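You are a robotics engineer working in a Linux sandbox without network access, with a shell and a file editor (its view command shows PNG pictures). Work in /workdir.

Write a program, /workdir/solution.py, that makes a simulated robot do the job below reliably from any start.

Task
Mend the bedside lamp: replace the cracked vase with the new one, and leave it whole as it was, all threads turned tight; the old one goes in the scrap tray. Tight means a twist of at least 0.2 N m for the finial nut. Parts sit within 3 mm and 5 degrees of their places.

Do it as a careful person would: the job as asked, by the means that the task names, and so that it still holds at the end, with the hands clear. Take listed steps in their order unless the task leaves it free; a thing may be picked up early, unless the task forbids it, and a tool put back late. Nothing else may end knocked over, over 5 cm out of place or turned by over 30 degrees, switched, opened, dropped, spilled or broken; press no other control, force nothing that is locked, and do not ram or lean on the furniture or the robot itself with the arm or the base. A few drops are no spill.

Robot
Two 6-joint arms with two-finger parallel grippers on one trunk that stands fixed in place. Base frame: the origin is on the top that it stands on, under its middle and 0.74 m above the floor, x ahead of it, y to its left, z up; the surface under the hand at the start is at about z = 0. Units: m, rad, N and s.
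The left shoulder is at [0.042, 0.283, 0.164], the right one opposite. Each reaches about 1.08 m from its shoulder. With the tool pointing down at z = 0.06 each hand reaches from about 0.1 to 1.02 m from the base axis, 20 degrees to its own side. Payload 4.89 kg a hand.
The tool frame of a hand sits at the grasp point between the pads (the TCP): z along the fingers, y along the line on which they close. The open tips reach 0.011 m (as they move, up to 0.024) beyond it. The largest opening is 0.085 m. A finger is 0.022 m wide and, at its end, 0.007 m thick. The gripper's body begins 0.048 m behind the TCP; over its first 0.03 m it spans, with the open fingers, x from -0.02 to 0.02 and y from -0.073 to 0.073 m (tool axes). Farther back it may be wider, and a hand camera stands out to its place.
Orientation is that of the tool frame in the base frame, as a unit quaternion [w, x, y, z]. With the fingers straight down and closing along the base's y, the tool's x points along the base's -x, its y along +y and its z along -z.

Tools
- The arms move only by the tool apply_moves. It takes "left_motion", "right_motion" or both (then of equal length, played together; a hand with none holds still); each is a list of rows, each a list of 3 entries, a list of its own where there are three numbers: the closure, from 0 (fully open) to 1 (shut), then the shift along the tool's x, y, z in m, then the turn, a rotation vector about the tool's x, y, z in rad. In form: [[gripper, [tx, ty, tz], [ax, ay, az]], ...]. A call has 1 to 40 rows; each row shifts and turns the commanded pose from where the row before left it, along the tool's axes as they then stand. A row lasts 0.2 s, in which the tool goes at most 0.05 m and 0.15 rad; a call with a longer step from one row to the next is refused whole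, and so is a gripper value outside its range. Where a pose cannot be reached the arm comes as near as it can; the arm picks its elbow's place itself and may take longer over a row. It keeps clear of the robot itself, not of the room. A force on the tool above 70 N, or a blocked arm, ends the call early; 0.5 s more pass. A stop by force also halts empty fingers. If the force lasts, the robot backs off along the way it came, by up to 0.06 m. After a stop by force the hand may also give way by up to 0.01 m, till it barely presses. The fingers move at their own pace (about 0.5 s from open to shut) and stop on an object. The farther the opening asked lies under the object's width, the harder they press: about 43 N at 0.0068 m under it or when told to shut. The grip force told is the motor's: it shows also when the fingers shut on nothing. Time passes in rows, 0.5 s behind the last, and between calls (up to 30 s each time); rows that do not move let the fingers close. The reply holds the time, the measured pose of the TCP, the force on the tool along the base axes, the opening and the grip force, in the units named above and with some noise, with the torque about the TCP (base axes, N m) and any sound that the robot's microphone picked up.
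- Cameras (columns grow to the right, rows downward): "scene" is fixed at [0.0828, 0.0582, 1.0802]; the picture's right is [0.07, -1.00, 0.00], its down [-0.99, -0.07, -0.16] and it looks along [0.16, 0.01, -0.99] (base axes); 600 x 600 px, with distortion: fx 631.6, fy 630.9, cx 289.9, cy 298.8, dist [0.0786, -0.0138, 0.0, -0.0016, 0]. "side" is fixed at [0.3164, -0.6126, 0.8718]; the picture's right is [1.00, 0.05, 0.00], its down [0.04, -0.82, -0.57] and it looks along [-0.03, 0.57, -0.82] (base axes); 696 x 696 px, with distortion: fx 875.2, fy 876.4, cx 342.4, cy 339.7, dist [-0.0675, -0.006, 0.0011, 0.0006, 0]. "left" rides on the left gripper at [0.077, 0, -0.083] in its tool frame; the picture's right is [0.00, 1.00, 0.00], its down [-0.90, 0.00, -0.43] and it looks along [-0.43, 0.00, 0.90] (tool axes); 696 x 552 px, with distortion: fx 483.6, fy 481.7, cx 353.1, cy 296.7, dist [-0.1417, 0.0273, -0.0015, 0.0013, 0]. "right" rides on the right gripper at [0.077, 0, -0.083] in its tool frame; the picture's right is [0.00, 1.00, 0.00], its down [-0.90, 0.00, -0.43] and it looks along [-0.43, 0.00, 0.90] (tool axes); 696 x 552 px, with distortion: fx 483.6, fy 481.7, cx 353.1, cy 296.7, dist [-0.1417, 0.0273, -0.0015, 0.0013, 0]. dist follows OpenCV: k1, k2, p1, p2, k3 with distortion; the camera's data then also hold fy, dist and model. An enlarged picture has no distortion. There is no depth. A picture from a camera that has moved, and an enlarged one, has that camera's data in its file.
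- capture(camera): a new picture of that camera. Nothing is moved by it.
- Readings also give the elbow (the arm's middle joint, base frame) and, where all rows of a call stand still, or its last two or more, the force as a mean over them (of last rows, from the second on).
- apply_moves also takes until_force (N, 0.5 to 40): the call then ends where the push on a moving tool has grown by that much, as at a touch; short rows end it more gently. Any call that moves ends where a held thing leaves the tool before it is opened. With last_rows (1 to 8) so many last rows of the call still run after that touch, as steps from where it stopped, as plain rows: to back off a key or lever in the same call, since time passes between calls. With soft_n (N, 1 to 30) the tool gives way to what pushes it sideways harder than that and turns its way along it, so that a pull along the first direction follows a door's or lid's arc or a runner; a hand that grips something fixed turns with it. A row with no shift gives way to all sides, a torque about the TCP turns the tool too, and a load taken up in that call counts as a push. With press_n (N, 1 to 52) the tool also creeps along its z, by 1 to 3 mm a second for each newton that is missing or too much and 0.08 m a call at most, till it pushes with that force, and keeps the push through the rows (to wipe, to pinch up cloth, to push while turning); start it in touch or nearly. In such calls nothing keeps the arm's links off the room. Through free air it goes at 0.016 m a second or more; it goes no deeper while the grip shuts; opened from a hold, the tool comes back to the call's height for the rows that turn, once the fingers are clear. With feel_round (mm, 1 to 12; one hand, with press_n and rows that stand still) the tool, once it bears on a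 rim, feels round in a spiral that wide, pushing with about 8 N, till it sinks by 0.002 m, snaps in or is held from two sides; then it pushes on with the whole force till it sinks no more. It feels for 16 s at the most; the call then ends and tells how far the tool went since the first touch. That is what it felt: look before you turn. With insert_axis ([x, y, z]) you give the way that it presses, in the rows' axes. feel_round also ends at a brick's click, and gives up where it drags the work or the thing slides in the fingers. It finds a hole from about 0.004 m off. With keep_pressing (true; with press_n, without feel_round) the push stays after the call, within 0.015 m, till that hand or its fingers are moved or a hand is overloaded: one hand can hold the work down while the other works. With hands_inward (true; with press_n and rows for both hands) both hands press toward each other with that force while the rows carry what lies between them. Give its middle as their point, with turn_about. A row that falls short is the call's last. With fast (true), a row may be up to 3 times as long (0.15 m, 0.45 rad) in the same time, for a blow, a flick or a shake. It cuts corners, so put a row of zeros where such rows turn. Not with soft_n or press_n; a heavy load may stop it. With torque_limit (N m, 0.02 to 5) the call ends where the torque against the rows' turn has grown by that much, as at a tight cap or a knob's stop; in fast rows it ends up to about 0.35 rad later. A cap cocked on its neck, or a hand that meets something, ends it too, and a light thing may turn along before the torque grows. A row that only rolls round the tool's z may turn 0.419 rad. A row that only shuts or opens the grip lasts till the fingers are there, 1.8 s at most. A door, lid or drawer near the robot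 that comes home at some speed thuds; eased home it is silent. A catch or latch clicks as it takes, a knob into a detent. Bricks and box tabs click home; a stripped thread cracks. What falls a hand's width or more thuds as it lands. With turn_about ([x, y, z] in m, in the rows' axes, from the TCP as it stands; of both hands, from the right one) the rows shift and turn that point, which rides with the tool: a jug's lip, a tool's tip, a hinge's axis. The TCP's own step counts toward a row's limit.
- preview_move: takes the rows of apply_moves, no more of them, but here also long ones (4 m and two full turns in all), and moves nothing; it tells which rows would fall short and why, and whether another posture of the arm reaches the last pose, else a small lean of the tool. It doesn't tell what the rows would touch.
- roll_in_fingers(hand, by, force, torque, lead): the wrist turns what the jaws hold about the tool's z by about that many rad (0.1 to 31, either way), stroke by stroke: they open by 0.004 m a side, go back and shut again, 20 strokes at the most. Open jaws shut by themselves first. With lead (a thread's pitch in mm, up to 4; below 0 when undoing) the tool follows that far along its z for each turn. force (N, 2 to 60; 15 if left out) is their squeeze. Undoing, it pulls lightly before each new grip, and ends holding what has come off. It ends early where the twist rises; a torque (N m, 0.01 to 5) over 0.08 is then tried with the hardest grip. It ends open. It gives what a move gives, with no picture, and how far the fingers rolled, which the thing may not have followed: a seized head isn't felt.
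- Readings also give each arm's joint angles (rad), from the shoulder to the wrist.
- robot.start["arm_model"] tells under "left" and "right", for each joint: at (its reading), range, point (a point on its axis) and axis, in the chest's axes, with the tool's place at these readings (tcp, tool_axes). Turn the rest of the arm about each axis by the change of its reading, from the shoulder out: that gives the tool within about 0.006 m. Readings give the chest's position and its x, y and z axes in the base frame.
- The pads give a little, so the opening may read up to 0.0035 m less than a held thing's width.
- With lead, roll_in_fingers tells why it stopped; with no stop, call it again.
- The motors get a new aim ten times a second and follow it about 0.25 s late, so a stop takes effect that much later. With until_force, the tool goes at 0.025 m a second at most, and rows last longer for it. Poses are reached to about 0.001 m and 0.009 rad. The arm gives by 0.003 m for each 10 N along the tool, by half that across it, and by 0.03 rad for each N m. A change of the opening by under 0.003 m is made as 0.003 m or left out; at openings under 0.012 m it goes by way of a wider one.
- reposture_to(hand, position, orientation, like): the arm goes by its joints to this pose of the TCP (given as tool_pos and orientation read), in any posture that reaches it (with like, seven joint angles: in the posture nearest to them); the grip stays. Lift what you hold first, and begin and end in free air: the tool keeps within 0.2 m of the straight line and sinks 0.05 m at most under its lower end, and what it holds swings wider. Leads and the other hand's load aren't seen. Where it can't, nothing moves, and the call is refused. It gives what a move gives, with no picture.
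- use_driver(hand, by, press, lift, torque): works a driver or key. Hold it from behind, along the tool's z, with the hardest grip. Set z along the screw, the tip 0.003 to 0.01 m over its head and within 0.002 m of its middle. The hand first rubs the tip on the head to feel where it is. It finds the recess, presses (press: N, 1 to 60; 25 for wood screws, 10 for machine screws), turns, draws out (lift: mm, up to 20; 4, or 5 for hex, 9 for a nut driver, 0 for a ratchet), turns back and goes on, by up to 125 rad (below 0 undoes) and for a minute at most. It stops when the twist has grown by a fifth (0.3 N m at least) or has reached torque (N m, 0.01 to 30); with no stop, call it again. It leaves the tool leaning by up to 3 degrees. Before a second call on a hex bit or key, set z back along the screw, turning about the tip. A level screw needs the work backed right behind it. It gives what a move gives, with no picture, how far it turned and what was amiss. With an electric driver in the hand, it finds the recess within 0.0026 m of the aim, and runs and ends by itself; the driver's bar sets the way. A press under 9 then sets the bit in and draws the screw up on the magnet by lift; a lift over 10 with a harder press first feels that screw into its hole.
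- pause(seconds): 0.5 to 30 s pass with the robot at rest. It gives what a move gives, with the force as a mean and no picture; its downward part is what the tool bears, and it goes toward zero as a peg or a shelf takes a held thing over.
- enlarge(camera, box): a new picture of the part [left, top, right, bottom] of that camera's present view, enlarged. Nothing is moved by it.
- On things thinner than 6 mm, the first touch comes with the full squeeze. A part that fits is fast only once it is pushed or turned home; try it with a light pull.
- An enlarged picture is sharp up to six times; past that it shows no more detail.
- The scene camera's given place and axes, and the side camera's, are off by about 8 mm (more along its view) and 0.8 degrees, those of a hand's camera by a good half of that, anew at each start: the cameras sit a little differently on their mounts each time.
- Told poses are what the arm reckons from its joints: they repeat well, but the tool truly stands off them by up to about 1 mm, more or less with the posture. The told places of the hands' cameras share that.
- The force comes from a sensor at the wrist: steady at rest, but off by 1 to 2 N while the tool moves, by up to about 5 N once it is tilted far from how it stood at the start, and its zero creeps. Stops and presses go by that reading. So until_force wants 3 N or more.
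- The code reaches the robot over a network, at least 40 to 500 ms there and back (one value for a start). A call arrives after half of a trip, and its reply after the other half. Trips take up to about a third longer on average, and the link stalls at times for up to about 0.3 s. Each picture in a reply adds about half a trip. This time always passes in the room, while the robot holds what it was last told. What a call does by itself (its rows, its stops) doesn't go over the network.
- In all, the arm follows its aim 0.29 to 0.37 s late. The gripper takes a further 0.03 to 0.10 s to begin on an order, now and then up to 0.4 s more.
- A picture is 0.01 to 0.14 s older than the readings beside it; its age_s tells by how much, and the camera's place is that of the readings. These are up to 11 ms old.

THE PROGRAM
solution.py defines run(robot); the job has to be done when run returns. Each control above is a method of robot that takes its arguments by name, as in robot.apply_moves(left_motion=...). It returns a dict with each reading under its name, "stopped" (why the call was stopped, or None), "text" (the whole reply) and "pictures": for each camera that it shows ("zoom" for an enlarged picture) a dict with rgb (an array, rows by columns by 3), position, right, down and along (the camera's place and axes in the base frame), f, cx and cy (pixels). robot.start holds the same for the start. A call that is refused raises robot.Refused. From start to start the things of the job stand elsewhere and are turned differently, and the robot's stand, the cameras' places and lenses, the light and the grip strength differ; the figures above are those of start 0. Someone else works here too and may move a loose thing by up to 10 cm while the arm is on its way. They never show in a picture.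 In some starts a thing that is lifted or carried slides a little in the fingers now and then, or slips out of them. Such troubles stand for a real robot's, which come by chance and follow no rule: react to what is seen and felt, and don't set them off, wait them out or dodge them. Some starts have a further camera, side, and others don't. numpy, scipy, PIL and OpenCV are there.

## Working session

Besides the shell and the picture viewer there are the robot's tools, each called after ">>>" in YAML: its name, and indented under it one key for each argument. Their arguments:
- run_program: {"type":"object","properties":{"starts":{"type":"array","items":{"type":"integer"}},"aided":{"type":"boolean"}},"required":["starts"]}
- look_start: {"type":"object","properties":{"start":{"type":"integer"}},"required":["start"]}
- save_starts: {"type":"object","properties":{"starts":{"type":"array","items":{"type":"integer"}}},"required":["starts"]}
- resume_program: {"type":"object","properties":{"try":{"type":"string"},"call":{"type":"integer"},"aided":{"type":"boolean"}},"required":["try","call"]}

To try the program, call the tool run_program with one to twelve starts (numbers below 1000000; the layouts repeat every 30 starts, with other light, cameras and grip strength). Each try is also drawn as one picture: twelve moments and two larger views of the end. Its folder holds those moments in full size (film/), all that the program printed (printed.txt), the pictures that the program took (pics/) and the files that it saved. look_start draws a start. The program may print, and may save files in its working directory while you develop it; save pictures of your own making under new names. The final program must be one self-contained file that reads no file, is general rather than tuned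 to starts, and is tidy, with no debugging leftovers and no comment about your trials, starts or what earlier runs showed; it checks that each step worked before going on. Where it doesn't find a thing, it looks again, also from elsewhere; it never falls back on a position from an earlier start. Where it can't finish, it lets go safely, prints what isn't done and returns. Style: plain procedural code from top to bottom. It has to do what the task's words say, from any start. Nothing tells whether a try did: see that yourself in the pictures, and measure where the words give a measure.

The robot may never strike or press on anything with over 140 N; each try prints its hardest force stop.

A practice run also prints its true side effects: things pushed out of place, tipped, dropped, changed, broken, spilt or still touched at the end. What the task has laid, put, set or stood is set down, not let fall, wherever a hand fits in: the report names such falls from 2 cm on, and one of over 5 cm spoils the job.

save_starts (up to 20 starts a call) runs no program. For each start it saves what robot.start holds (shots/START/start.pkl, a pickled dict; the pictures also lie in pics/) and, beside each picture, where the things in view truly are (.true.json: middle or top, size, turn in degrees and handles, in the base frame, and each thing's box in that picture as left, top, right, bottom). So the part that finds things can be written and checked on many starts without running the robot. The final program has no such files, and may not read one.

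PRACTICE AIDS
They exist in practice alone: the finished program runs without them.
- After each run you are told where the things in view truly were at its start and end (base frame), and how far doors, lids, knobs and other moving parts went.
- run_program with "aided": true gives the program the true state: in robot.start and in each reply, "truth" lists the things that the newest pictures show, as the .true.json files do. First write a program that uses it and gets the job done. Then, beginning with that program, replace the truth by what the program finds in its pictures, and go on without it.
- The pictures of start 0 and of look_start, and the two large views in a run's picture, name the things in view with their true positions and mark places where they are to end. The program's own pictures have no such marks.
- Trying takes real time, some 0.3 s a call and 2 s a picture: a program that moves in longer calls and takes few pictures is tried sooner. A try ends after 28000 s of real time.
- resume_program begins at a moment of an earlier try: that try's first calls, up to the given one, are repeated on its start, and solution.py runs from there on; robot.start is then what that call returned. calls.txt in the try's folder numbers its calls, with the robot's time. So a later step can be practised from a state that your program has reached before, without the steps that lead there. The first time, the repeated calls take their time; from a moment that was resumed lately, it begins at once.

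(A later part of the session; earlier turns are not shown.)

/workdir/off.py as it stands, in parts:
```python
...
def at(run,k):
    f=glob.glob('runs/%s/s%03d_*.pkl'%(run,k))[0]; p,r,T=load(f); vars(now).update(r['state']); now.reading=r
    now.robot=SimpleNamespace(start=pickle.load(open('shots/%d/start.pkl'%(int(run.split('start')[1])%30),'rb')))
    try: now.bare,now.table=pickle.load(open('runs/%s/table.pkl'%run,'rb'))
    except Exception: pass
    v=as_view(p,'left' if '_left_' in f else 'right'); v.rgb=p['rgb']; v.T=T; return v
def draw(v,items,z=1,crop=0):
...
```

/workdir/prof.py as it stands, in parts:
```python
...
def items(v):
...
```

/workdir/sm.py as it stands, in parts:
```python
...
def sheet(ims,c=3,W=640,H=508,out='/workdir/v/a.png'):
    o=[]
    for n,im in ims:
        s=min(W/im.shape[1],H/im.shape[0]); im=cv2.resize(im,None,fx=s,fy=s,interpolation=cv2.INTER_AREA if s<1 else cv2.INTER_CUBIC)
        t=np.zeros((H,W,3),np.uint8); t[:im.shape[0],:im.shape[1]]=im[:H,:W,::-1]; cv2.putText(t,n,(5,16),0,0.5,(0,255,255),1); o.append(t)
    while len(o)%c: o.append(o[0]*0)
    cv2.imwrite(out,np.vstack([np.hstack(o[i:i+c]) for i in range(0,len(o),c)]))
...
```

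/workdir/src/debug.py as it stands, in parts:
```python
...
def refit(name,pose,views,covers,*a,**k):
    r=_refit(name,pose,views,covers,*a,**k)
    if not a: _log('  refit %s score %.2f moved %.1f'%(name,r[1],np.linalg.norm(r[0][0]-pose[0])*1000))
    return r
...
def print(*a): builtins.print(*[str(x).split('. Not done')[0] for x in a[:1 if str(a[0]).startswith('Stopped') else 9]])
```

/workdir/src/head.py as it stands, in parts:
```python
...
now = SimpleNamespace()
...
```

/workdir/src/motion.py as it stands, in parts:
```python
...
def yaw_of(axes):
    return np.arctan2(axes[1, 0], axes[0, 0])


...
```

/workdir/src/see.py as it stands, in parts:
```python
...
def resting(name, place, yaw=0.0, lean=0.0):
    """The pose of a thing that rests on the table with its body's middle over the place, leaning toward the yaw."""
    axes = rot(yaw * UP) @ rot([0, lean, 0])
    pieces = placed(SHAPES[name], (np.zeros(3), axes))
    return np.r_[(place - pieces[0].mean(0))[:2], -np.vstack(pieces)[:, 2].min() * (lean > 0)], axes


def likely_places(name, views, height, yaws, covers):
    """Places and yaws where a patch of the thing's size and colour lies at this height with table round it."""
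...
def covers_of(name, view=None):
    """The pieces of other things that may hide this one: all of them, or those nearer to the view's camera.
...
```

```bash
cd /workdir && ls runs | tail -12; awk '/!! DROP/{f=1} f' runs/020_start12/log.txt | grep -v "route\|  #" | cut -c1-150 | head -150
```

```text
019_start18
019_start19
020_start10
020_start11
020_start12
020_start13
020_start14
020_start15
020_start16
020_start17
020_start18
020_start19
 132.3   !! DROP
 132.3  set_aside  -> False
 132.3  > give_up_hold right
 138.8     view11 #81
 138.8     rod finial ev 0.39 match 0.65 dz 3.2
 138.8   on_rod finial view11 -> None
 141.7    view12 #84
 141.7  > locate right finial
 144.1     view13 #87
 144.1   recognise finial (view13) -> ([0.4732, -0.105, 0.0],ax[0.0, 0.0, 1.0])
 147.4     view14 #90
 147.4   recognise finial (view14) -> ([0.4725, -0.1058, 0.0],ax[0.0, 0.0, 1.0])
 150.4     view15 #93
 150.4   recognise finial (view14,view15) -> ([0.4646, -0.1139, 0.0135],ax[0.67, 0.74, 0.0])
 150.4     refit finial score 0.86 moved 0.5
 150.4   inspect right finial -> view14 err [-0.2, -0.1, -0.5] tilt 89
 150.4  locate  -> view14 err [-0.2, -0.1, -0.5] tilt 89
 150.4  > restage right finial view14
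 154.6     view16 #96
 154.6     refit finial score 0.87 moved 0.3
 154.6   seen_in_place finial (view14,view16) -> True err [-0.0, -0.1, -0.5] tilt 89
 158.8     view17 #98
 158.8     refit finial score 0.84 moved 0.4
 158.8   seen_in_place finial (view14,view16,view17) -> True err [-0.1, -0.1, -0.5] tilt 89
 164.6     view18 #103
 164.6   still_held right -> True err [-0.8, 4.0, 0.3] tilt 90
 164.6   > set_aside finial right
 167.2      view19 #106
 167.2    still_held right -> True err [0.4, 4.0, 0.0] tilt 55
 172.4    lower right 0.030 -> True
 173.8    !! MOVED finial [0.383, -0.12, 0.018] -> [0.401, -0.112, 0.012] tilt 125
 175.1      view20 #112
 175.1      refit finial score 0.75 moved 28.0
 175.1    seen_in_place finial (view20) -> False err [-20.9, -7.5, 3.0] tilt 125
 175.1   set_aside  -> False
 175.1  restage  -> False
 175.1  > locate right finial
 178.3     view21 #115
 178.3   recognise finial (view21) -> ([0.3947, -0.1202, 0.0217],ax[0.62, 0.41, -0.67])
 181.6     view22 #118
 181.6   recognise finial (view21,view22) -> ([0.3994, -0.1237, 0.0217],ax[0.12, 0.74, -0.67])
 181.6     refit finial score 0.99 moved 0.9
 181.6   inspect right finial -> view21 err [1.0, -0.7, -0.3] tilt 125
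 181.6  locate  -> view21 err [1.0, -0.7, -0.3] tilt 125
 181.6  > restage right finial view21
 189.1     view23 #121
 189.1     refit finial score 0.98 moved 1.0
 189.1   seen_in_place finial (view21,view23) -> True err [0.6, -0.3, -0.3] tilt 125
 193.4     view24 #123
 193.4     refit finial score 0.96 moved 0.7
 193.4   seen_in_place finial (view21,view23,view24) -> True err [0.5, -0.3, -0.3] tilt 125
 200.4     view25 #130
 200.4   still_held right -> True err [-0.2, 0.6, -0.1] tilt 124
 200.4   > set_aside finial right
 206.7      view26 #133
 206.7    still_held right -> True err [-0.4, -0.9, 0.9] tilt 53
 211.4    lower right 0.030 -> True
 212.8    !! MOVED finial [0.14, 0.063, 0.022] -> [0.123, 0.079, 0.012] tilt 125
 214.1      view27 #139
 214.1      refit finial score 0.00 moved 2.5
 214.1    seen_in_place finial (view27) -> False err [19.9, -19.7, 3.0] tilt 125
 214.1   set_aside  -> False
 214.1  restage  -> False
 214.1  > locate right finial
 220.1     view28 #142
 220.1   recognise finial (view28) -> ([0.1323, 0.0714, 0.0217],ax[-0.62, 0.41, -0.67])
 223.6     view29 #145
 223.6   recognise finial (view28,view29) -> ([0.1324, 0.0713, 0.0217],ax[-0.62, 0.42, -0.67])
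 223.6     refit finial score 0.94 moved 0.8
 223.6   inspect right finial -> view28 err [0.4, -0.8, -0.3] tilt 125
 223.6  locate  -> view28 err [0.4, -0.8, -0.3] tilt 125
 223.6  > restage right finial view28
 231.6     view30 #148
 231.6     refit finial score 0.99 moved 1.0
 231.6   seen_in_place finial (view28,view30) -> True err [0.9, -0.2, -0.3] tilt 125
 236.1     view31 #150
 236.1     refit finial score 0.99 moved 0.3
 236.1   seen_in_place finial (view28,view30,view31) -> True err [1.0, -0.1, -0.3] tilt 125
 240.6     view32 #154
 240.6   still_held right -> True err [-1.1, -1.3, -0.6] tilt 124
 240.6   > set_aside finial right
 247.1      view33 #157
 247.1    still_held right -> True err [0.6, 1.9, -0.1] tilt 53
 252.4    lower right 0.030 -> True
 253.8    !! MOVED finial [0.382, -0.12, 0.018] -> [0.419, -0.11, 0.012] tilt 125
 255.4      view34 #163
 255.4      refit finial score 0.02 moved 6.0
 255.4    seen_in_place finial (view34) -> False err [-40.1, -9.6, 3.0] tilt 125
 255.4   set_aside  -> False
 255.4  restage  -> False
 255.4  > locate right finial
 258.7     view35 #166
 258.7   recognise finial (view35) -> ([0.4225, -0.1138, 0.0],ax[0.0, 0.0, 1.0])
 262.3     view36 #169
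 262.3   recognise finial (view35,view36) -> ([0.4219, -0.1211, 0.0217],ax[-0.02, 0.75, -0.67])
 262.3     refit finial score 0.96 moved 0.5
 262.3   inspect right finial -> view35 err [1.3, 0.1, -0.3] tilt 125
 262.3  locate  -> view35 err [1.3, 0.1, -0.3] tilt 125
 262.3  > restage right finial view35
 269.3     view37 #172
 269.3     refit finial score 0.98 moved 2.5
 269.3   seen_in_place finial (view35,view37) -> True err [0.2, 0.7, -0.3] tilt 125
 273.6     view38 #174
 273.6     refit finial score 0.96 moved 1.0
 273.6   seen_in_place finial (view35,view37,view38) -> True err [-0.0, 0.5, -0.3] tilt 125
 279.6     view39 #180
 279.6   still_held right -> True err [-1.9, -0.3, 0.3] tilt 124
 279.6   > set_aside finial right
 285.9      view40 #183
 285.9    still_held right -> True err [-2.2, -1.8, 0.8] tilt 55
 290.7    lower right 0.030 -> True
 292.1    !! MOVED finial [0.14, 0.063, 0.021] -> [0.101, 0.077, 0.012] tilt 125
 293.8      view41 #189
 293.8      refit finial score -0.06 moved 10.1
 293.8    seen_in_place finial (view41) -> False err [43.3, -20.6, 3.0] tilt 125
 293.8   set_aside  -> False
 293.8  restage  -> False
 293.8  > locate right finial
 299.8     view42 #192
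 299.8   recognise finial (view42) -> ([0.0857, 0.0708, 0.0135],ax[0.88, 0.48, 0.0])
 303.7     view43 #195
 303.7   recognise finial (view42,view43) -> ([0.0907, 0.0722, 0.0217],ax[0.62, 0.41, -0.67])
 303.7     refit finial score 0.96 moved 0.2
 303.7   inspect right finial -> view42 err [1.0, -0.8, -0.3] tilt 125
 303.7  locate  -> view42 err [1.0, -0.8, -0.3] tilt 125
 303.7  > restage right finial view42
 308.3     view44 #198
 308.3     refit finial score 0.97 moved 0.9
 308.3   seen_in_place finial (view42,view44) -> True err [0.7, -0.5, -0.3] tilt 125
 312.6     view45 #200
 312.6     refit finial score 0.91 moved 0.5
 312.6   seen_in_place finial (view42,view44,view45) -> True err [0.6, -0.2, -0.3] tilt 125
 318.3     view46 #205
 318.3   still_held right -> True err [0.6, 0.8, -0.4] tilt 125
 318.3   > set_aside finial right
 329.7      view47 #208
 329.7    still_held right -> True err [1.5, -0.4, 0.5] tilt 27
 334.6    lower right 0.030 -> True
 336.0    !! MOVED finial [0.16, -0.023, 0.023] -> [0.156, -0.006, 0.015] tilt 0
 337.4      view48 #214
 337.4      refit finial score 0.99 moved 13.6
 337.4    seen_in_place finial (view48) -> False err [3.7, -13.9, 0.0] tilt 0
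 337.4   set_aside  -> False
 337.4  restage  -> False
```

```bash
cd /workdir && cat off.py sm.py ed.py
```

```text
import pickle,glob,sys,cv2,numpy as np,time
from sm import load,sheet
from dev import draw as _d, HT, tbase
exec(''.join(open('src/%s.py'%n).read() for n in('head','shapes','motion','see','plan','job')))
def reachable(hand,path): return True
I=np.eye(3); np.set_printoptions(precision=3,suppress=True,linewidth=160)
def at(run,k):
    f=glob.glob('runs/%s/s%03d_*.pkl'%(run,k))[0]; p,r,T=load(f); vars(now).update(r['state']); now.reading=r
    now.robot=SimpleNamespace(start=pickle.load(open('shots/%d/start.pkl'%(int(run.split('start')[1])%30),'rb')))
    try: now.bare,now.table=pickle.load(open('runs/%s/table.pkl'%run,'rb'))
    except Exception: pass
    v=as_view(p,'left' if '_left_' in f else 'right'); v.rgb=p['rgb']; v.T=T; return v
def draw(v,items,z=1,crop=0):
    im=cv2.resize(v.rgb,None,fx=z,fy=z,interpolation=cv2.INTER_CUBIC)
    for n,pose in items:
        P,N=outline(v,placed(SHAPES[n],pose))
        for a,b in zip(*pixels(v,P)): cv2.circle(im,(int(((a+.5)*z-.5)*16),int(((b+.5)*z-.5)*16)),20,(255,0,0),-1,cv2.LINE_AA,4)
    if crop:
        u,w=pixels(v,P); x0,x1,y0,y1=[int(max(0,a*z)) for a in (u.min()-crop,u.max()+crop,w.min()-crop,w.max()+crop)]; im=im[y0:y1,x0:x1]
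    return im
import cv2,numpy as np,sys,glob,pickle
def load(f):
    p,r,T=pickle.load(open(f,'rb')); p=dict(p); p['rgb']=cv2.imdecode(p['rgb'],1)[:,:,::-1].copy(); return p,r,T
def sheet(ims,c=3,W=640,H=508,out='/workdir/v/a.png'):
    o=[]
    for n,im in ims:
        s=min(W/im.shape[1],H/im.shape[0]); im=cv2.resize(im,None,fx=s,fy=s,interpolation=cv2.INTER_AREA if s<1 else cv2.INTER_CUBIC)
        t=np.zeros((H,W,3),np.uint8); t[:im.shape[0],:im.shape[1]]=im[:H,:W,::-1]; cv2.putText(t,n,(5,16),0,0.5,(0,255,255),1); o.append(t)
    while len(o)%c: o.append(o[0]*0)
    cv2.imwrite(out,np.vstack([np.hstack(o[i:i+c]) for i in range(0,len(o),c)]))
if __name__=='__main__':
    fs=[f for a in sys.argv[1:] for f in sorted(glob.glob(a))]
    n=len(fs); c=2 if n<=4 else 3 if n<=9 else 4
    sheet([(f[5:-4],load(f)[0]['rgb']) for f in fs],c,*((640,508) if n<=9 else (480,381)))
def sub(f,a,b,c=1):
    s=open(f).read(); assert s.count(a)>=1,(f,a); open(f,'w').write(s.replace(a,b) if c==0 else s.replace(a,b,c))
def fn(f,name,new):
    """replace a whole top-level function"""
    import re
    s=open(f).read(); m=re.search(r'^def %s\(.*?(?=^\S|\Z)'%name,s,re.S|re.M) 
    m=re.compile(r'^def %s\(.*?\n(?=\n\n\S|\Z)'%name,re.S|re.M).search(s); assert m,(f,name)
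    open(f,'w').write(s[:m.start()]+(new.strip('\n')+'\n' if new else '')+s[m.end()+(0 if new else 2):])
```

```bash
cd /workdir && cat > rodstat.py <<'E'
import glob,re,collections,sys
D=collections.defaultdict(list)
for f in sorted(sum([glob.glob('runs/%s_*/log.txt'%r) for r in sys.argv[1:]],[])):
    ctx=''
    for l in open(f):
        m=re.search(r'> (take_from_rod|give_up_hold|thread|screw_on)',l)
        if m: ctx=m.group(1)
        m=re.search(r'rod (.*) ev (\S+) match (\S+) dz (\S+)',l)
        if m: D[m.group(1),ctx].append((float(m.group(2)),float(m.group(3)),float(m.group(4)),f[5:-8]))
for k in sorted(D):
    v=sorted(D[k],key=lambda e:min(e[:2]))
    print(k,len(v),v[:4] if k[1]!='give_up_hold' else v, 'median',v[len(v)//2][:2])
E
python3 rodstat.py 017 018 019 020
```

```text
('cap', 'give_up_hold') 1 [(0.2, 0.41, 2.8, '020_start13')] median (0.2, 0.41)
('cap', 'take_from_rod') 16 [(0.17, 0.32, 2.8, '020_start13'), (0.17, 0.32, 2.0, '020_start13'), (0.17, 0.32, 2.3, '020_start13'), (0.59, 0.85, -0.9, '017_start4')] median (0.73, 0.93)
('cap', 'thread') 9 [(0.59, 0.85, -0.6, '017_start4'), (0.64, 0.84, 0.6, '017_start2'), (0.66, 0.86, 0.2, '017_start5'), (0.67, 0.88, -1.0, '017_start9')] median (0.7, 0.9)
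('diffuser', 'take_from_rod') 14 [(0.32, 0.5, -0.1, '017_start9'), (0.35, 0.45, -0.0, '017_start1'), (0.39, 0.68, -0.3, '017_start4'), (0.47, 0.67, -0.1, '017_start0')] median (0.57, 0.71)
('diffuser', 'thread') 9 [(0.31, 0.49, -0.1, '017_start9'), (0.35, 0.44, 0.1, '017_start1'), (0.39, 0.68, -0.2, '017_start4'), (0.47, 0.67, 0.3, '017_start0')] median (0.5, 0.76)
('finial', 'give_up_hold') 9 [(0.28, 0.69, 1.8, '020_start11'), (0.29, 0.52, 1.8, '019_start12'), (0.32, 0.62, 1.3, '019_start11'), (0.33, 0.74, 2.3, '020_start10'), (0.36, 0.63, 2.9, '019_start10'), (0.38, 0.38, 3.1, '018_start19'), (0.39, 0.65, 3.2, '020_start12'), (0.52, 0.88, 7.6, '019_start13'), (0.53, 0.73, 6.4, '019_start19')] median (0.36, 0.63)
('finial', 'screw_on') 9 [(0.67, 0.57, -2.3, '017_start9'), (0.72, 0.65, 0.7, '017_start6'), (0.72, 0.67, 1.6, '017_start0'), (0.69, 0.68, -0.6, '017_start1')] median (0.69, 0.8)
('finial', 'take_from_rod') 45 [(0.35, 0.28, -2.1, '018_start19'), (0.36, 0.28, -2.1, '018_start19'), (0.36, 0.29, -1.4, '018_start19'), (0.74, 0.59, -2.3, '018_start19')] median (0.7, 0.77)
('new vase', 'thread') 9 [(0.25, 0.31, -2.5, '017_start0'), (0.28, 0.57, -0.3, '017_start2'), (0.34, 0.45, -0.4, '017_start4'), (0.35, 0.42, 0.4, '017_start9')] median (0.43, 0.45)
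('old vase', 'give_up_hold') 1 [(0.06, 0.08, -1.8, '020_start15')] median (0.06, 0.08)
('old vase', 'take_from_rod') 11 [(0.3, 0.47, 0.6, '017_start9'), (0.38, 0.48, -0.2, '020_start17'), (0.39, 0.44, 0.0, '017_start1'), (0.4, 0.41, 3.9, '020_start15')] median (0.42, 0.47)
('shade', 'give_up_hold') 9 [(0.06, 0.1, -0.7, '019_start15'), (0.51, 0.17, 7.9, '019_start18'), (0.46, 0.18, 9.0, '020_start18'), (0.23, 0.23, 1.9, '019_start14'), (0.88, 0.8, 1.1, '018_start18'), (0.89, 0.85, 1.4, '018_start10'), (0.86, 0.89, 1.1, '018_start12'), (0.88, 0.9, 1.5, '018_start13'), (0.89, 0.93, 1.4, '018_start11')] median (0.88, 0.8)
('shade', 'take_from_rod') 32 [(0.5, 0.15, 6.1, '019_start18'), (0.59, 0.18, 2.7, '019_start18'), (0.61, 0.19, 1.2, '019_start18'), (0.75, 0.95, -0.1, '017_start1')] median (0.85, 0.93)
('shade', 'thread') 9 [(0.77, 0.96, 0.0, '017_start1'), (0.8, 0.85, -0.3, '017_start9'), (0.9, 0.83, -0.0, '017_start8'), (0.92, 0.89, -0.3, '017_start0')] median (0.91, 0.89)
```

```bash
cd /workdir && for s in 14 17 15; do echo == $s; awk '/!! DROP/{f=1} f' runs/020_start$s/log.txt | grep -v "route\|  #\| view[0-9]* #" | cut -c1-140 | head -48; done
```

```text
== 14
 198.1   !! DROP
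 198.1  set_aside  -> False
 198.1  > give_up_hold right
 201.5  > locate right diffuser
 204.2   recognise diffuser (view19) -> ([0.0113, 0.0466, 0.0241],ax[0.48, -0.88, 0.0])
 204.2   inspect right diffuser -> None err [13.1, -273.1, 1.1] tilt 90
 208.2   recognise diffuser (view20) -> ([0.044, 0.3082, 0.0241],ax[-0.86, -0.51, 0.0])
 212.5   recognise diffuser (view21) -> ([-0.0136, 0.2693, 0.0241],ax[0.83, 0.56, 0.0])
 215.7   recognise diffuser (view21,view22) -> ([0.0447, 0.3081, 0.0241],ax[-0.83, -0.56, 0.0])
 215.7     refit diffuser score 0.94 moved 0.1
 215.7   inspect right diffuser -> view21 err [0.8, -0.5, 1.1] tilt 90
 215.7  locate  -> view21 err [0.8, -0.5, 1.1] tilt 90
 215.7  > restage right diffuser view21
 215.7   UNREACHABLE [0.0232, 0.2936, 0.0811, 0.6002, 0.0]
 215.7   UNREACHABLE [0.0232, 0.2936, 0.0811, 0.6002, 0.0]
 215.7   UNREACHABLE [0.0232, 0.2936, 0.0811, 0.6002, 0.0]
 215.7  > call_in_left 
 242.4  > locate left diffuser
 242.4   UNREACHABLE [0.0358, 0.2639, 0.1708, -0.8868, -0.3]
 242.4   UNREACHABLE [0.0358, 0.2639, 0.1708, -0.8868, -0.3]
 242.4   UNREACHABLE [0.0358, 0.2639, 0.1708, -0.8868, -0.3]
 242.4   UNREACHABLE [0.0358, 0.2639, 0.1708, -0.8868, -0.3]
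 247.0   recognise diffuser (view25) -> ([0.0439, 0.3095, 0.0241],ax[-0.83, -0.56, 0.0])
 252.7   recognise diffuser (view25,view26) -> ([-0.0144, 0.2704, 0.0241],ax[0.83, 0.55, 0.0])
 252.7     refit diffuser score 0.95 moved 0.2
 252.7   inspect left diffuser -> view25 err [-0.2, 0.8, 1.1] tilt 90
 252.7  locate  -> view25 err [-0.2, 0.8, 1.1] tilt 90
 252.7  > restage left diffuser view25
 261.1     refit diffuser score 0.99 moved 0.9
 261.1   seen_in_place diffuser (view25,view27) -> True err [0.0, 0.8, 1.1] tilt 90
 265.8     refit diffuser score 0.88 moved 0.3
 265.8   seen_in_place diffuser (view25,view27,view28) -> True err [0.0, 0.7, 1.1] tilt 90
 272.7   still_held left -> True err [0.0, 0.1, 1.5] tilt 90
 272.7   > set_aside diffuser left
 275.9    still_held left -> True err [-1.2, 0.3, 0.6] tilt 127
 281.2    lower left 0.030 -> True
 282.7    !! MOVED diffuser [0.041, 0.16, 0.033] -> [0.06, 0.16, 0.023] tilt 90
 284.2      refit diffuser score 0.56 moved 5.9
 284.2    seen_in_place diffuser (view31) -> True err [-13.6, 0.1, 12.0] tilt 90
== 17
 231.6   !! DROP
 231.6  scrap  -> False
 231.6  > give_up_hold right
 234.6  > take_from_table old vase
 234.6   > locate right old vase
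 237.8    recognise old vase (view28) -> ([0.2919, -0.054, 0.0],ax[0.0, 0.0, 1.0])
 241.3    recognise old vase (view28,view29) -> ([0.2919, -0.0539, 0.0],ax[0.0, 0.0, 1.0])
 241.3      refit old vase score 0.78 moved 0.1
 241.3    inspect right old vase -> view28 err [-0.1, 0.2, -0.5] tilt 0
 241.3   locate  -> view28 err [-0.1, 0.2, -0.5] tilt 0
 247.8     refit old vase score 0.52 moved 0.6
 247.8   seen_in_place old vase (view28,view30) -> True err [0.0, 0.2, -0.5] tilt 0
 251.9     refit old vase score 0.39 moved 9.2
 251.9   seen_in_place old vase (view28,view30,view31) -> False err [0.0, 0.2, -0.5] tilt 0
 253.4   > locate right old vase
 256.4    recognise old vase (view32) -> ([0.2917, -0.0543, 0.0],ax[0.0, 0.0, 1.0])
 259.9    recognise old vase (view32,view33) -> ([0.2917, -0.0542, 0.0],ax[0.0, 0.0, 1.0])
 259.9      refit old vase score 0.80 moved 0.0
 259.9    inspect right old vase -> view32 err [-0.3, -0.2, -0.5] tilt 0
 259.9   locate  -> view32 err [-0.3, -0.2, -0.5] tilt 0
 266.1     refit old vase score 0.53 moved 0.4
 266.1   seen_in_place old vase (view32,view34) -> True err [-0.2, -0.2, -0.5] tilt 0
 270.4     refit old vase score 0.38 moved 10.0
 270.4   seen_in_place old vase (view32,view34,view35) -> False err [-0.2, -0.2, -0.5] tilt 0
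 271.7   > locate right old vase
 274.7    recognise old vase (view36) -> ([0.2921, -0.0544, 0.0],ax[0.0, 0.0, 1.0])
 278.2    recognise old vase (view36,view37) -> ([0.2921, -0.0543, 0.0],ax[0.0, 0.0, 1.0])
 278.2      refit old vase score 0.80 moved 0.1
 278.2    inspect right old vase -> view36 err [0.1, -0.4, -0.5] tilt 0
 278.2   locate  -> view36 err [0.1, -0.4, -0.5] tilt 0
 284.4     refit old vase score 0.54 moved 0.6
 284.4   seen_in_place old vase (view36,view38) -> True err [0.2, -0.4, -0.5] tilt 0
 288.5     refit old vase score 0.35 moved 10.0
 288.5   seen_in_place old vase (view36,view38,view39) -> False err [0.2, -0.4, -0.5] tilt 0
 290.0   > locate right old vase
 293.0    recognise old vase (view40) -> ([0.2919, -0.0544, 0.0],ax[0.0, 0.0, 1.0])
 296.5    recognise old vase (view40,view41) -> ([0.2918, -0.0543, 0.0],ax[0.0, 0.0, 1.0])
 296.5      refit old vase score 0.79 moved 0.0
 296.5    inspect right old vase -> view40 err [-0.1, -0.3, -0.5] tilt 0
 296.5   locate  -> view40 err [-0.1, -0.3, -0.5] tilt 0
 302.5     refit old vase score 0.53 moved 0.9
 302.5   seen_in_place old vase (view40,view42) -> True err [0.0, -0.3, -0.5] tilt 0
 306.8     refit old vase score 0.32 moved 4.7
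 306.8   seen_in_place old vase (view40,view42,view43) -> True err [0.0, -0.3, -0.5] tilt 0
 313.5  still_held right -> True err [-0.7, -0.4, -0.2] tilt 0
 313.5  > scrap old vase
 319.4   still_held right -> True err [0.9, -0.5, -0.3] tilt 3
 319.4     refit tray score 0.50 moved 3.7
== 15
 262.6   !! DROP
 262.6  scrap  -> False
 262.6  > give_up_hold right
 268.4     rod old vase ev 0.06 match 0.08 dz -1.8
 268.4   on_rod old vase view27 -> None
 268.4  > take_from_table old vase
 268.4   > locate right old vase
 271.3    recognise old vase (view28) -> ([0.2901, -0.0779, 0.0289],ax[0.9, -0.44, -0.03])
 275.2    recognise old vase (view29) -> ([0.3098, -0.0907, 0.0],ax[0.0, 0.0, 1.0])
 280.1    recognise old vase (view29,view30) -> ([0.367, -0.1182, 0.0289],ax[-0.88, 0.48, -0.03])
 280.1      refit old vase score 0.40 moved 0.4
 280.1    inspect right old vase -> view29 err [0.3, -2.7, 1.7] tilt 95
 280.1   locate  -> view29 err [0.3, -2.7, 1.7] tilt 95
 280.1   > restage right old vase view29
 280.1   > call_in_left 
 308.0   > locate left old vase
 311.4    recognise old vase (view33) -> ([0.3107, -0.0908, 0.0],ax[0.0, 0.0, 1.0])
 316.2    recognise old vase (view33,view34) -> ([0.2898, -0.0795, 0.0289],ax[0.89, -0.45, -0.03])
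 316.2      refit old vase score 0.68 moved 0.3
 316.2    inspect left old vase -> view33 err [-1.1, -2.6, 1.7] tilt 95
 316.2   locate  -> view33 err [-1.1, -2.6, 1.7] tilt 95
 316.2   > restage left old vase view33
```

```bash
cd /workdir && cat > t20.py <<'E'
from off import *
ims=[]
for run,k,n in (('020_start17',30,'old vase'),('020_start17',31,'old vase'),('020_start15',29,'old vase'),('020_start15',30,'old vase'),('020_start15',33,'old vase'),('020_start15',28,'old vase')):
    v=at(run,k); p,s=refit(n,now.things[n],[v],covers_of(n,v))
    ims.append(('%s %d %.2f'%(run,k,s),draw(v,[(n,now.things[n]),(n,p)])))
sheet(ims)
E
python3 t20.py
```

```text
(no output)
```

View /workdir/v/a.png

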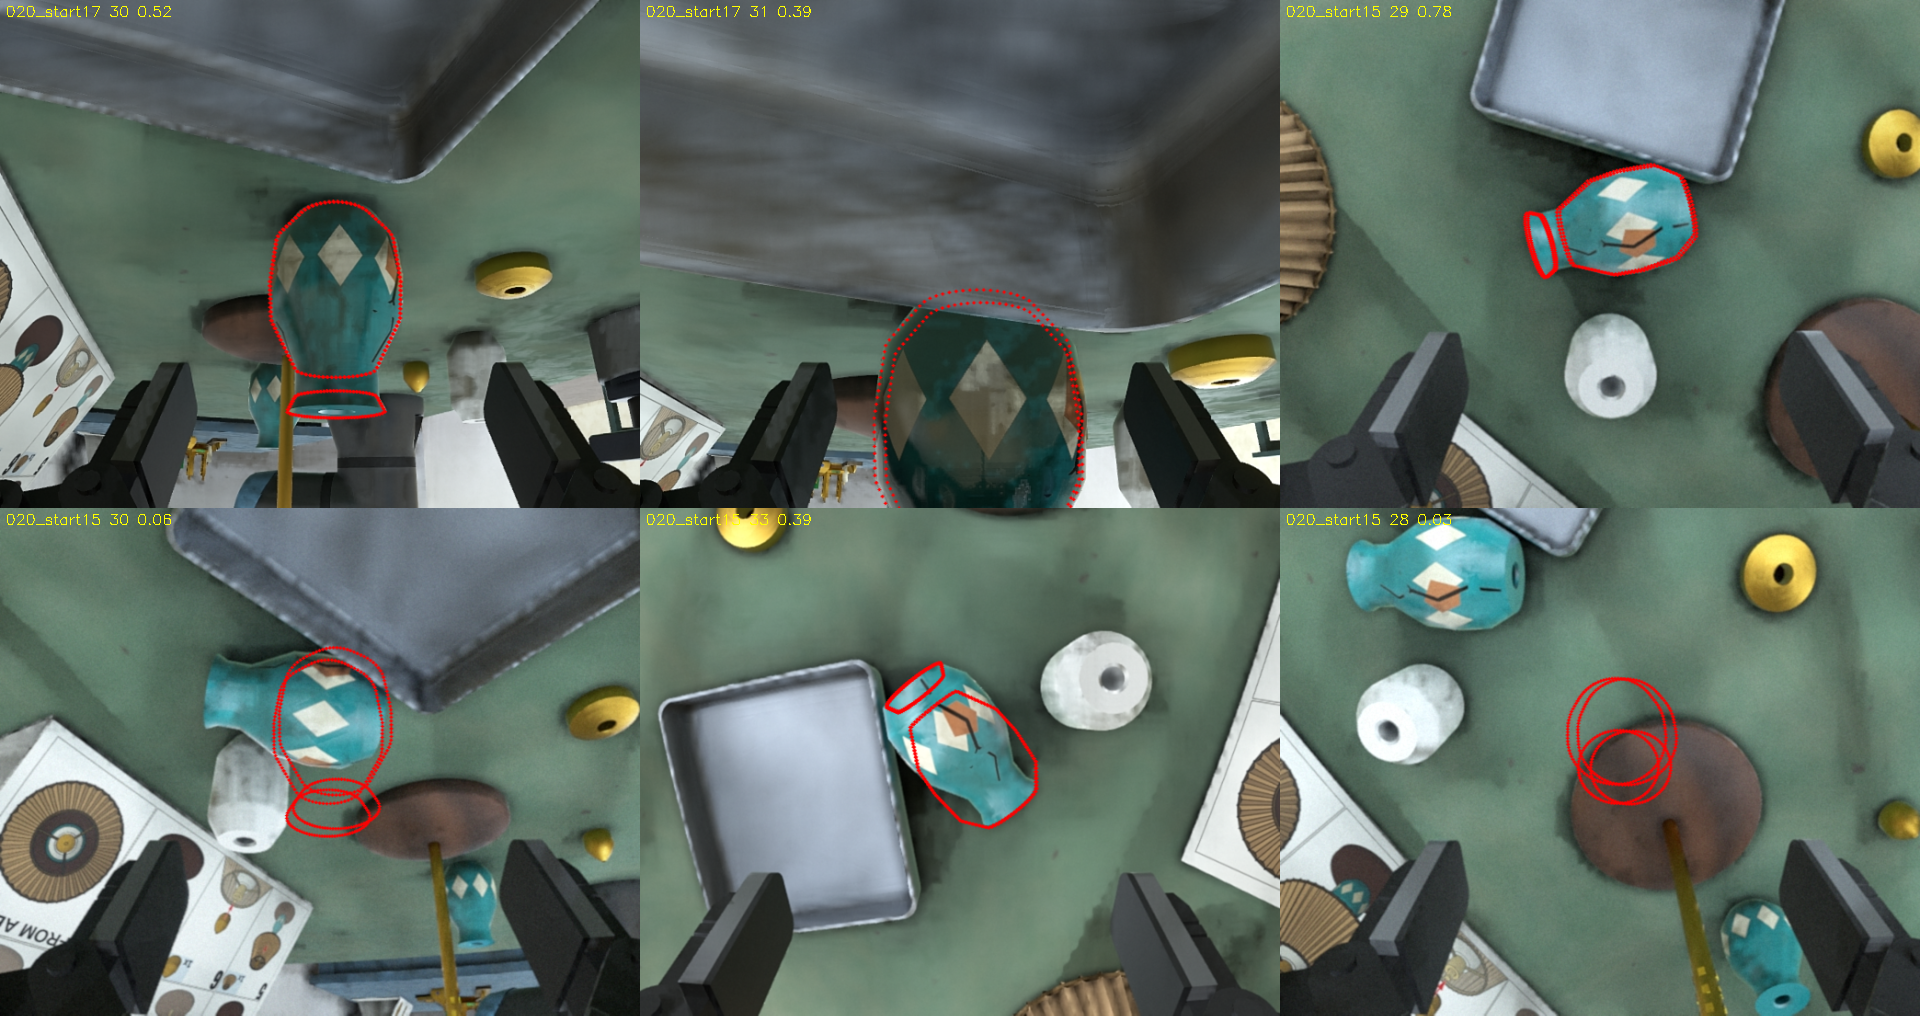

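```bash
cd /workdir && cat > t21.py <<'E'
from off import *
v=at('020_start15',29); v2=at('020_start15',30); n='old vase'
print({k:np.round(p[0],3) for k,p in now.things.items()}); print(v.T['old vase']['centre'],v.T['tray']['top'])
for views in ([v],[v,v2]):
  covers=covers_of(n); reaches=(0.018, 0.014, 0.01, 0.006, 0.003)
  for place,f in likely_places(n,views,0.4*0.068,[0.0],covers):
    print('place',place)
    for lean in (0,1.6,1.8):
        r=[]
        for yaw in np.arange(12)*np.pi/6 if lean else [0]:
            p,s=refit(n,resting(n,place,yaw,lean),views,covers,reaches); r.append((round(float(s),2),round(float(yaw_of(p[1])),1)))
        print(lean,r)
E
python3 t21.py
```

```text
{'foot': array([0.275, 0.099, 0.   ]), 'old vase': array([ 0.31 , -0.091,  0.   ]), 'cap': array([ 0.158, -0.019,  0.   ]), 'diffuser': array([ 0.38, -0.04,  0.  ]), 'shade': array([ 0.52, -0.28,  0.  ]), 'finial': array([0.119, 0.18 , 0.   ]), 'leaflet': array([0.565, 0.108, 0.   ]), 'tray': array([ 0.255, -0.165,  0.   ]), 'new vase': array([0.249, 0.228, 0.   ])}
[0.329, -0.096, 0.026] [0.251, -0.169, 0.004]
place [ 0.348 -0.108  0.027]
0 [(0.45, 0.0)]
1.6 [(0.19, 3.1), (0.16, -2.6), (0.35, -2.1), (0.17, -1.6), (0.33, -1.1), (0.46, -0.4), (0.41, -0.1), (0.15, 0.6), (0.24, 0.9), (0.1, 1.6), (0.19, 2.1), (0.32, 2.6)]
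1.8 [(0.19, 3.1), (0.17, -2.6), (0.32, -2.1), (0.16, -1.6), (0.45, -0.9), (0.41, -0.5), (0.4, -0.2), (0.15, 0.6), (0.25, 0.9), (0.1, 1.6), (0.2, 2.2), (0.26, 2.6)]
place [ 0.292 -0.084  0.027]
0 [(0.49, 0.0)]
1.6 [(0.23, 3.1), (0.21, -2.6), (0.15, -2.1), (0.08, -1.6), (0.09, -1.0), (0.11, -0.4), (0.12, -0.2), (0.15, 0.3), (0.1, 1.0), (0.1, 1.4), (0.17, 2.0), (0.14, 2.6)]
1.8 [(0.25, 3.0), (0.16, -2.5), (0.12, -2.1), (0.1, -1.6), (0.1, -1.0), (0.09, -0.4), (0.14, -0.1), (0.15, 0.3), (0.1, 1.0), (0.11, 1.5), (0.17, 2.0), (0.21, 2.6)]
place [ 0.348 -0.108  0.027]
0 [(0.44, 0.0)]
1.6 [(0.2, 3.0), (0.18, -2.5), (0.38, -2.0), (0.15, -1.5), (0.4, -1.0), (0.47, -0.5), (0.35, 0.1), (0.21, 0.6), (0.2, 0.9), (0.16, 1.6), (0.19, 2.1), (0.25, 2.8)]
1.8 [(0.24, 2.9), (0.24, -2.5), (0.39, -2.1), (0.16, -1.5), (0.36, -1.1), (0.45, -0.5), (0.38, -0.1), (0.2, 0.5), (0.22, 0.9), (0.14, 1.5), (0.16, 2.0), (0.26, 2.8)]
place [0.236 0.444 0.027]
0 [(0.2, 0.0)]
1.6 [(0.26, -3.1), (0.16, -2.6), (-0.05, -2.1), (0.14, -1.4), (0.2, -1.2), (0.06, -0.3), (0.1, 0.0), (-0.04, 0.5), (-0.01, 1.0), (0.08, 1.4), (0.11, 2.0), (0.08, 2.5)]
1.8 [(-0.05, 3.1), (0.1, -2.4), (0.05, -2.1), (0.2, -1.5), (0.37, -1.3), (-0.03, -0.3), (0.02, -0.1), (0.04, 0.6), (0.09, 1.3), (0.08, 1.5), (0.05, 2.0), (0.02, 2.6)]
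place [ 0.3   -0.072  0.027]
0 [(0.12, 0.0)]
1.6 [(0.11, 3.1), (0.03, -2.5), (0.03, -2.1), (0.05, -1.6), (0.04, -1.0), (0.01, -0.6), (0.06, 0.0), (0.08, 0.5), (0.07, 1.0), (0.1, 1.3), (0.11, 2.2), (0.13, 2.6)]
1.8 [(0.14, 3.1), (0.05, -2.8), (0.06, -2.2), (0.04, -1.5), (0.04, -1.0), (0.01, -0.6), (0.03, -0.0), (0.09, 0.5), (0.08, 1.0), (0.07, 1.6), (0.13, 2.2), (0.11, 2.6)]
```

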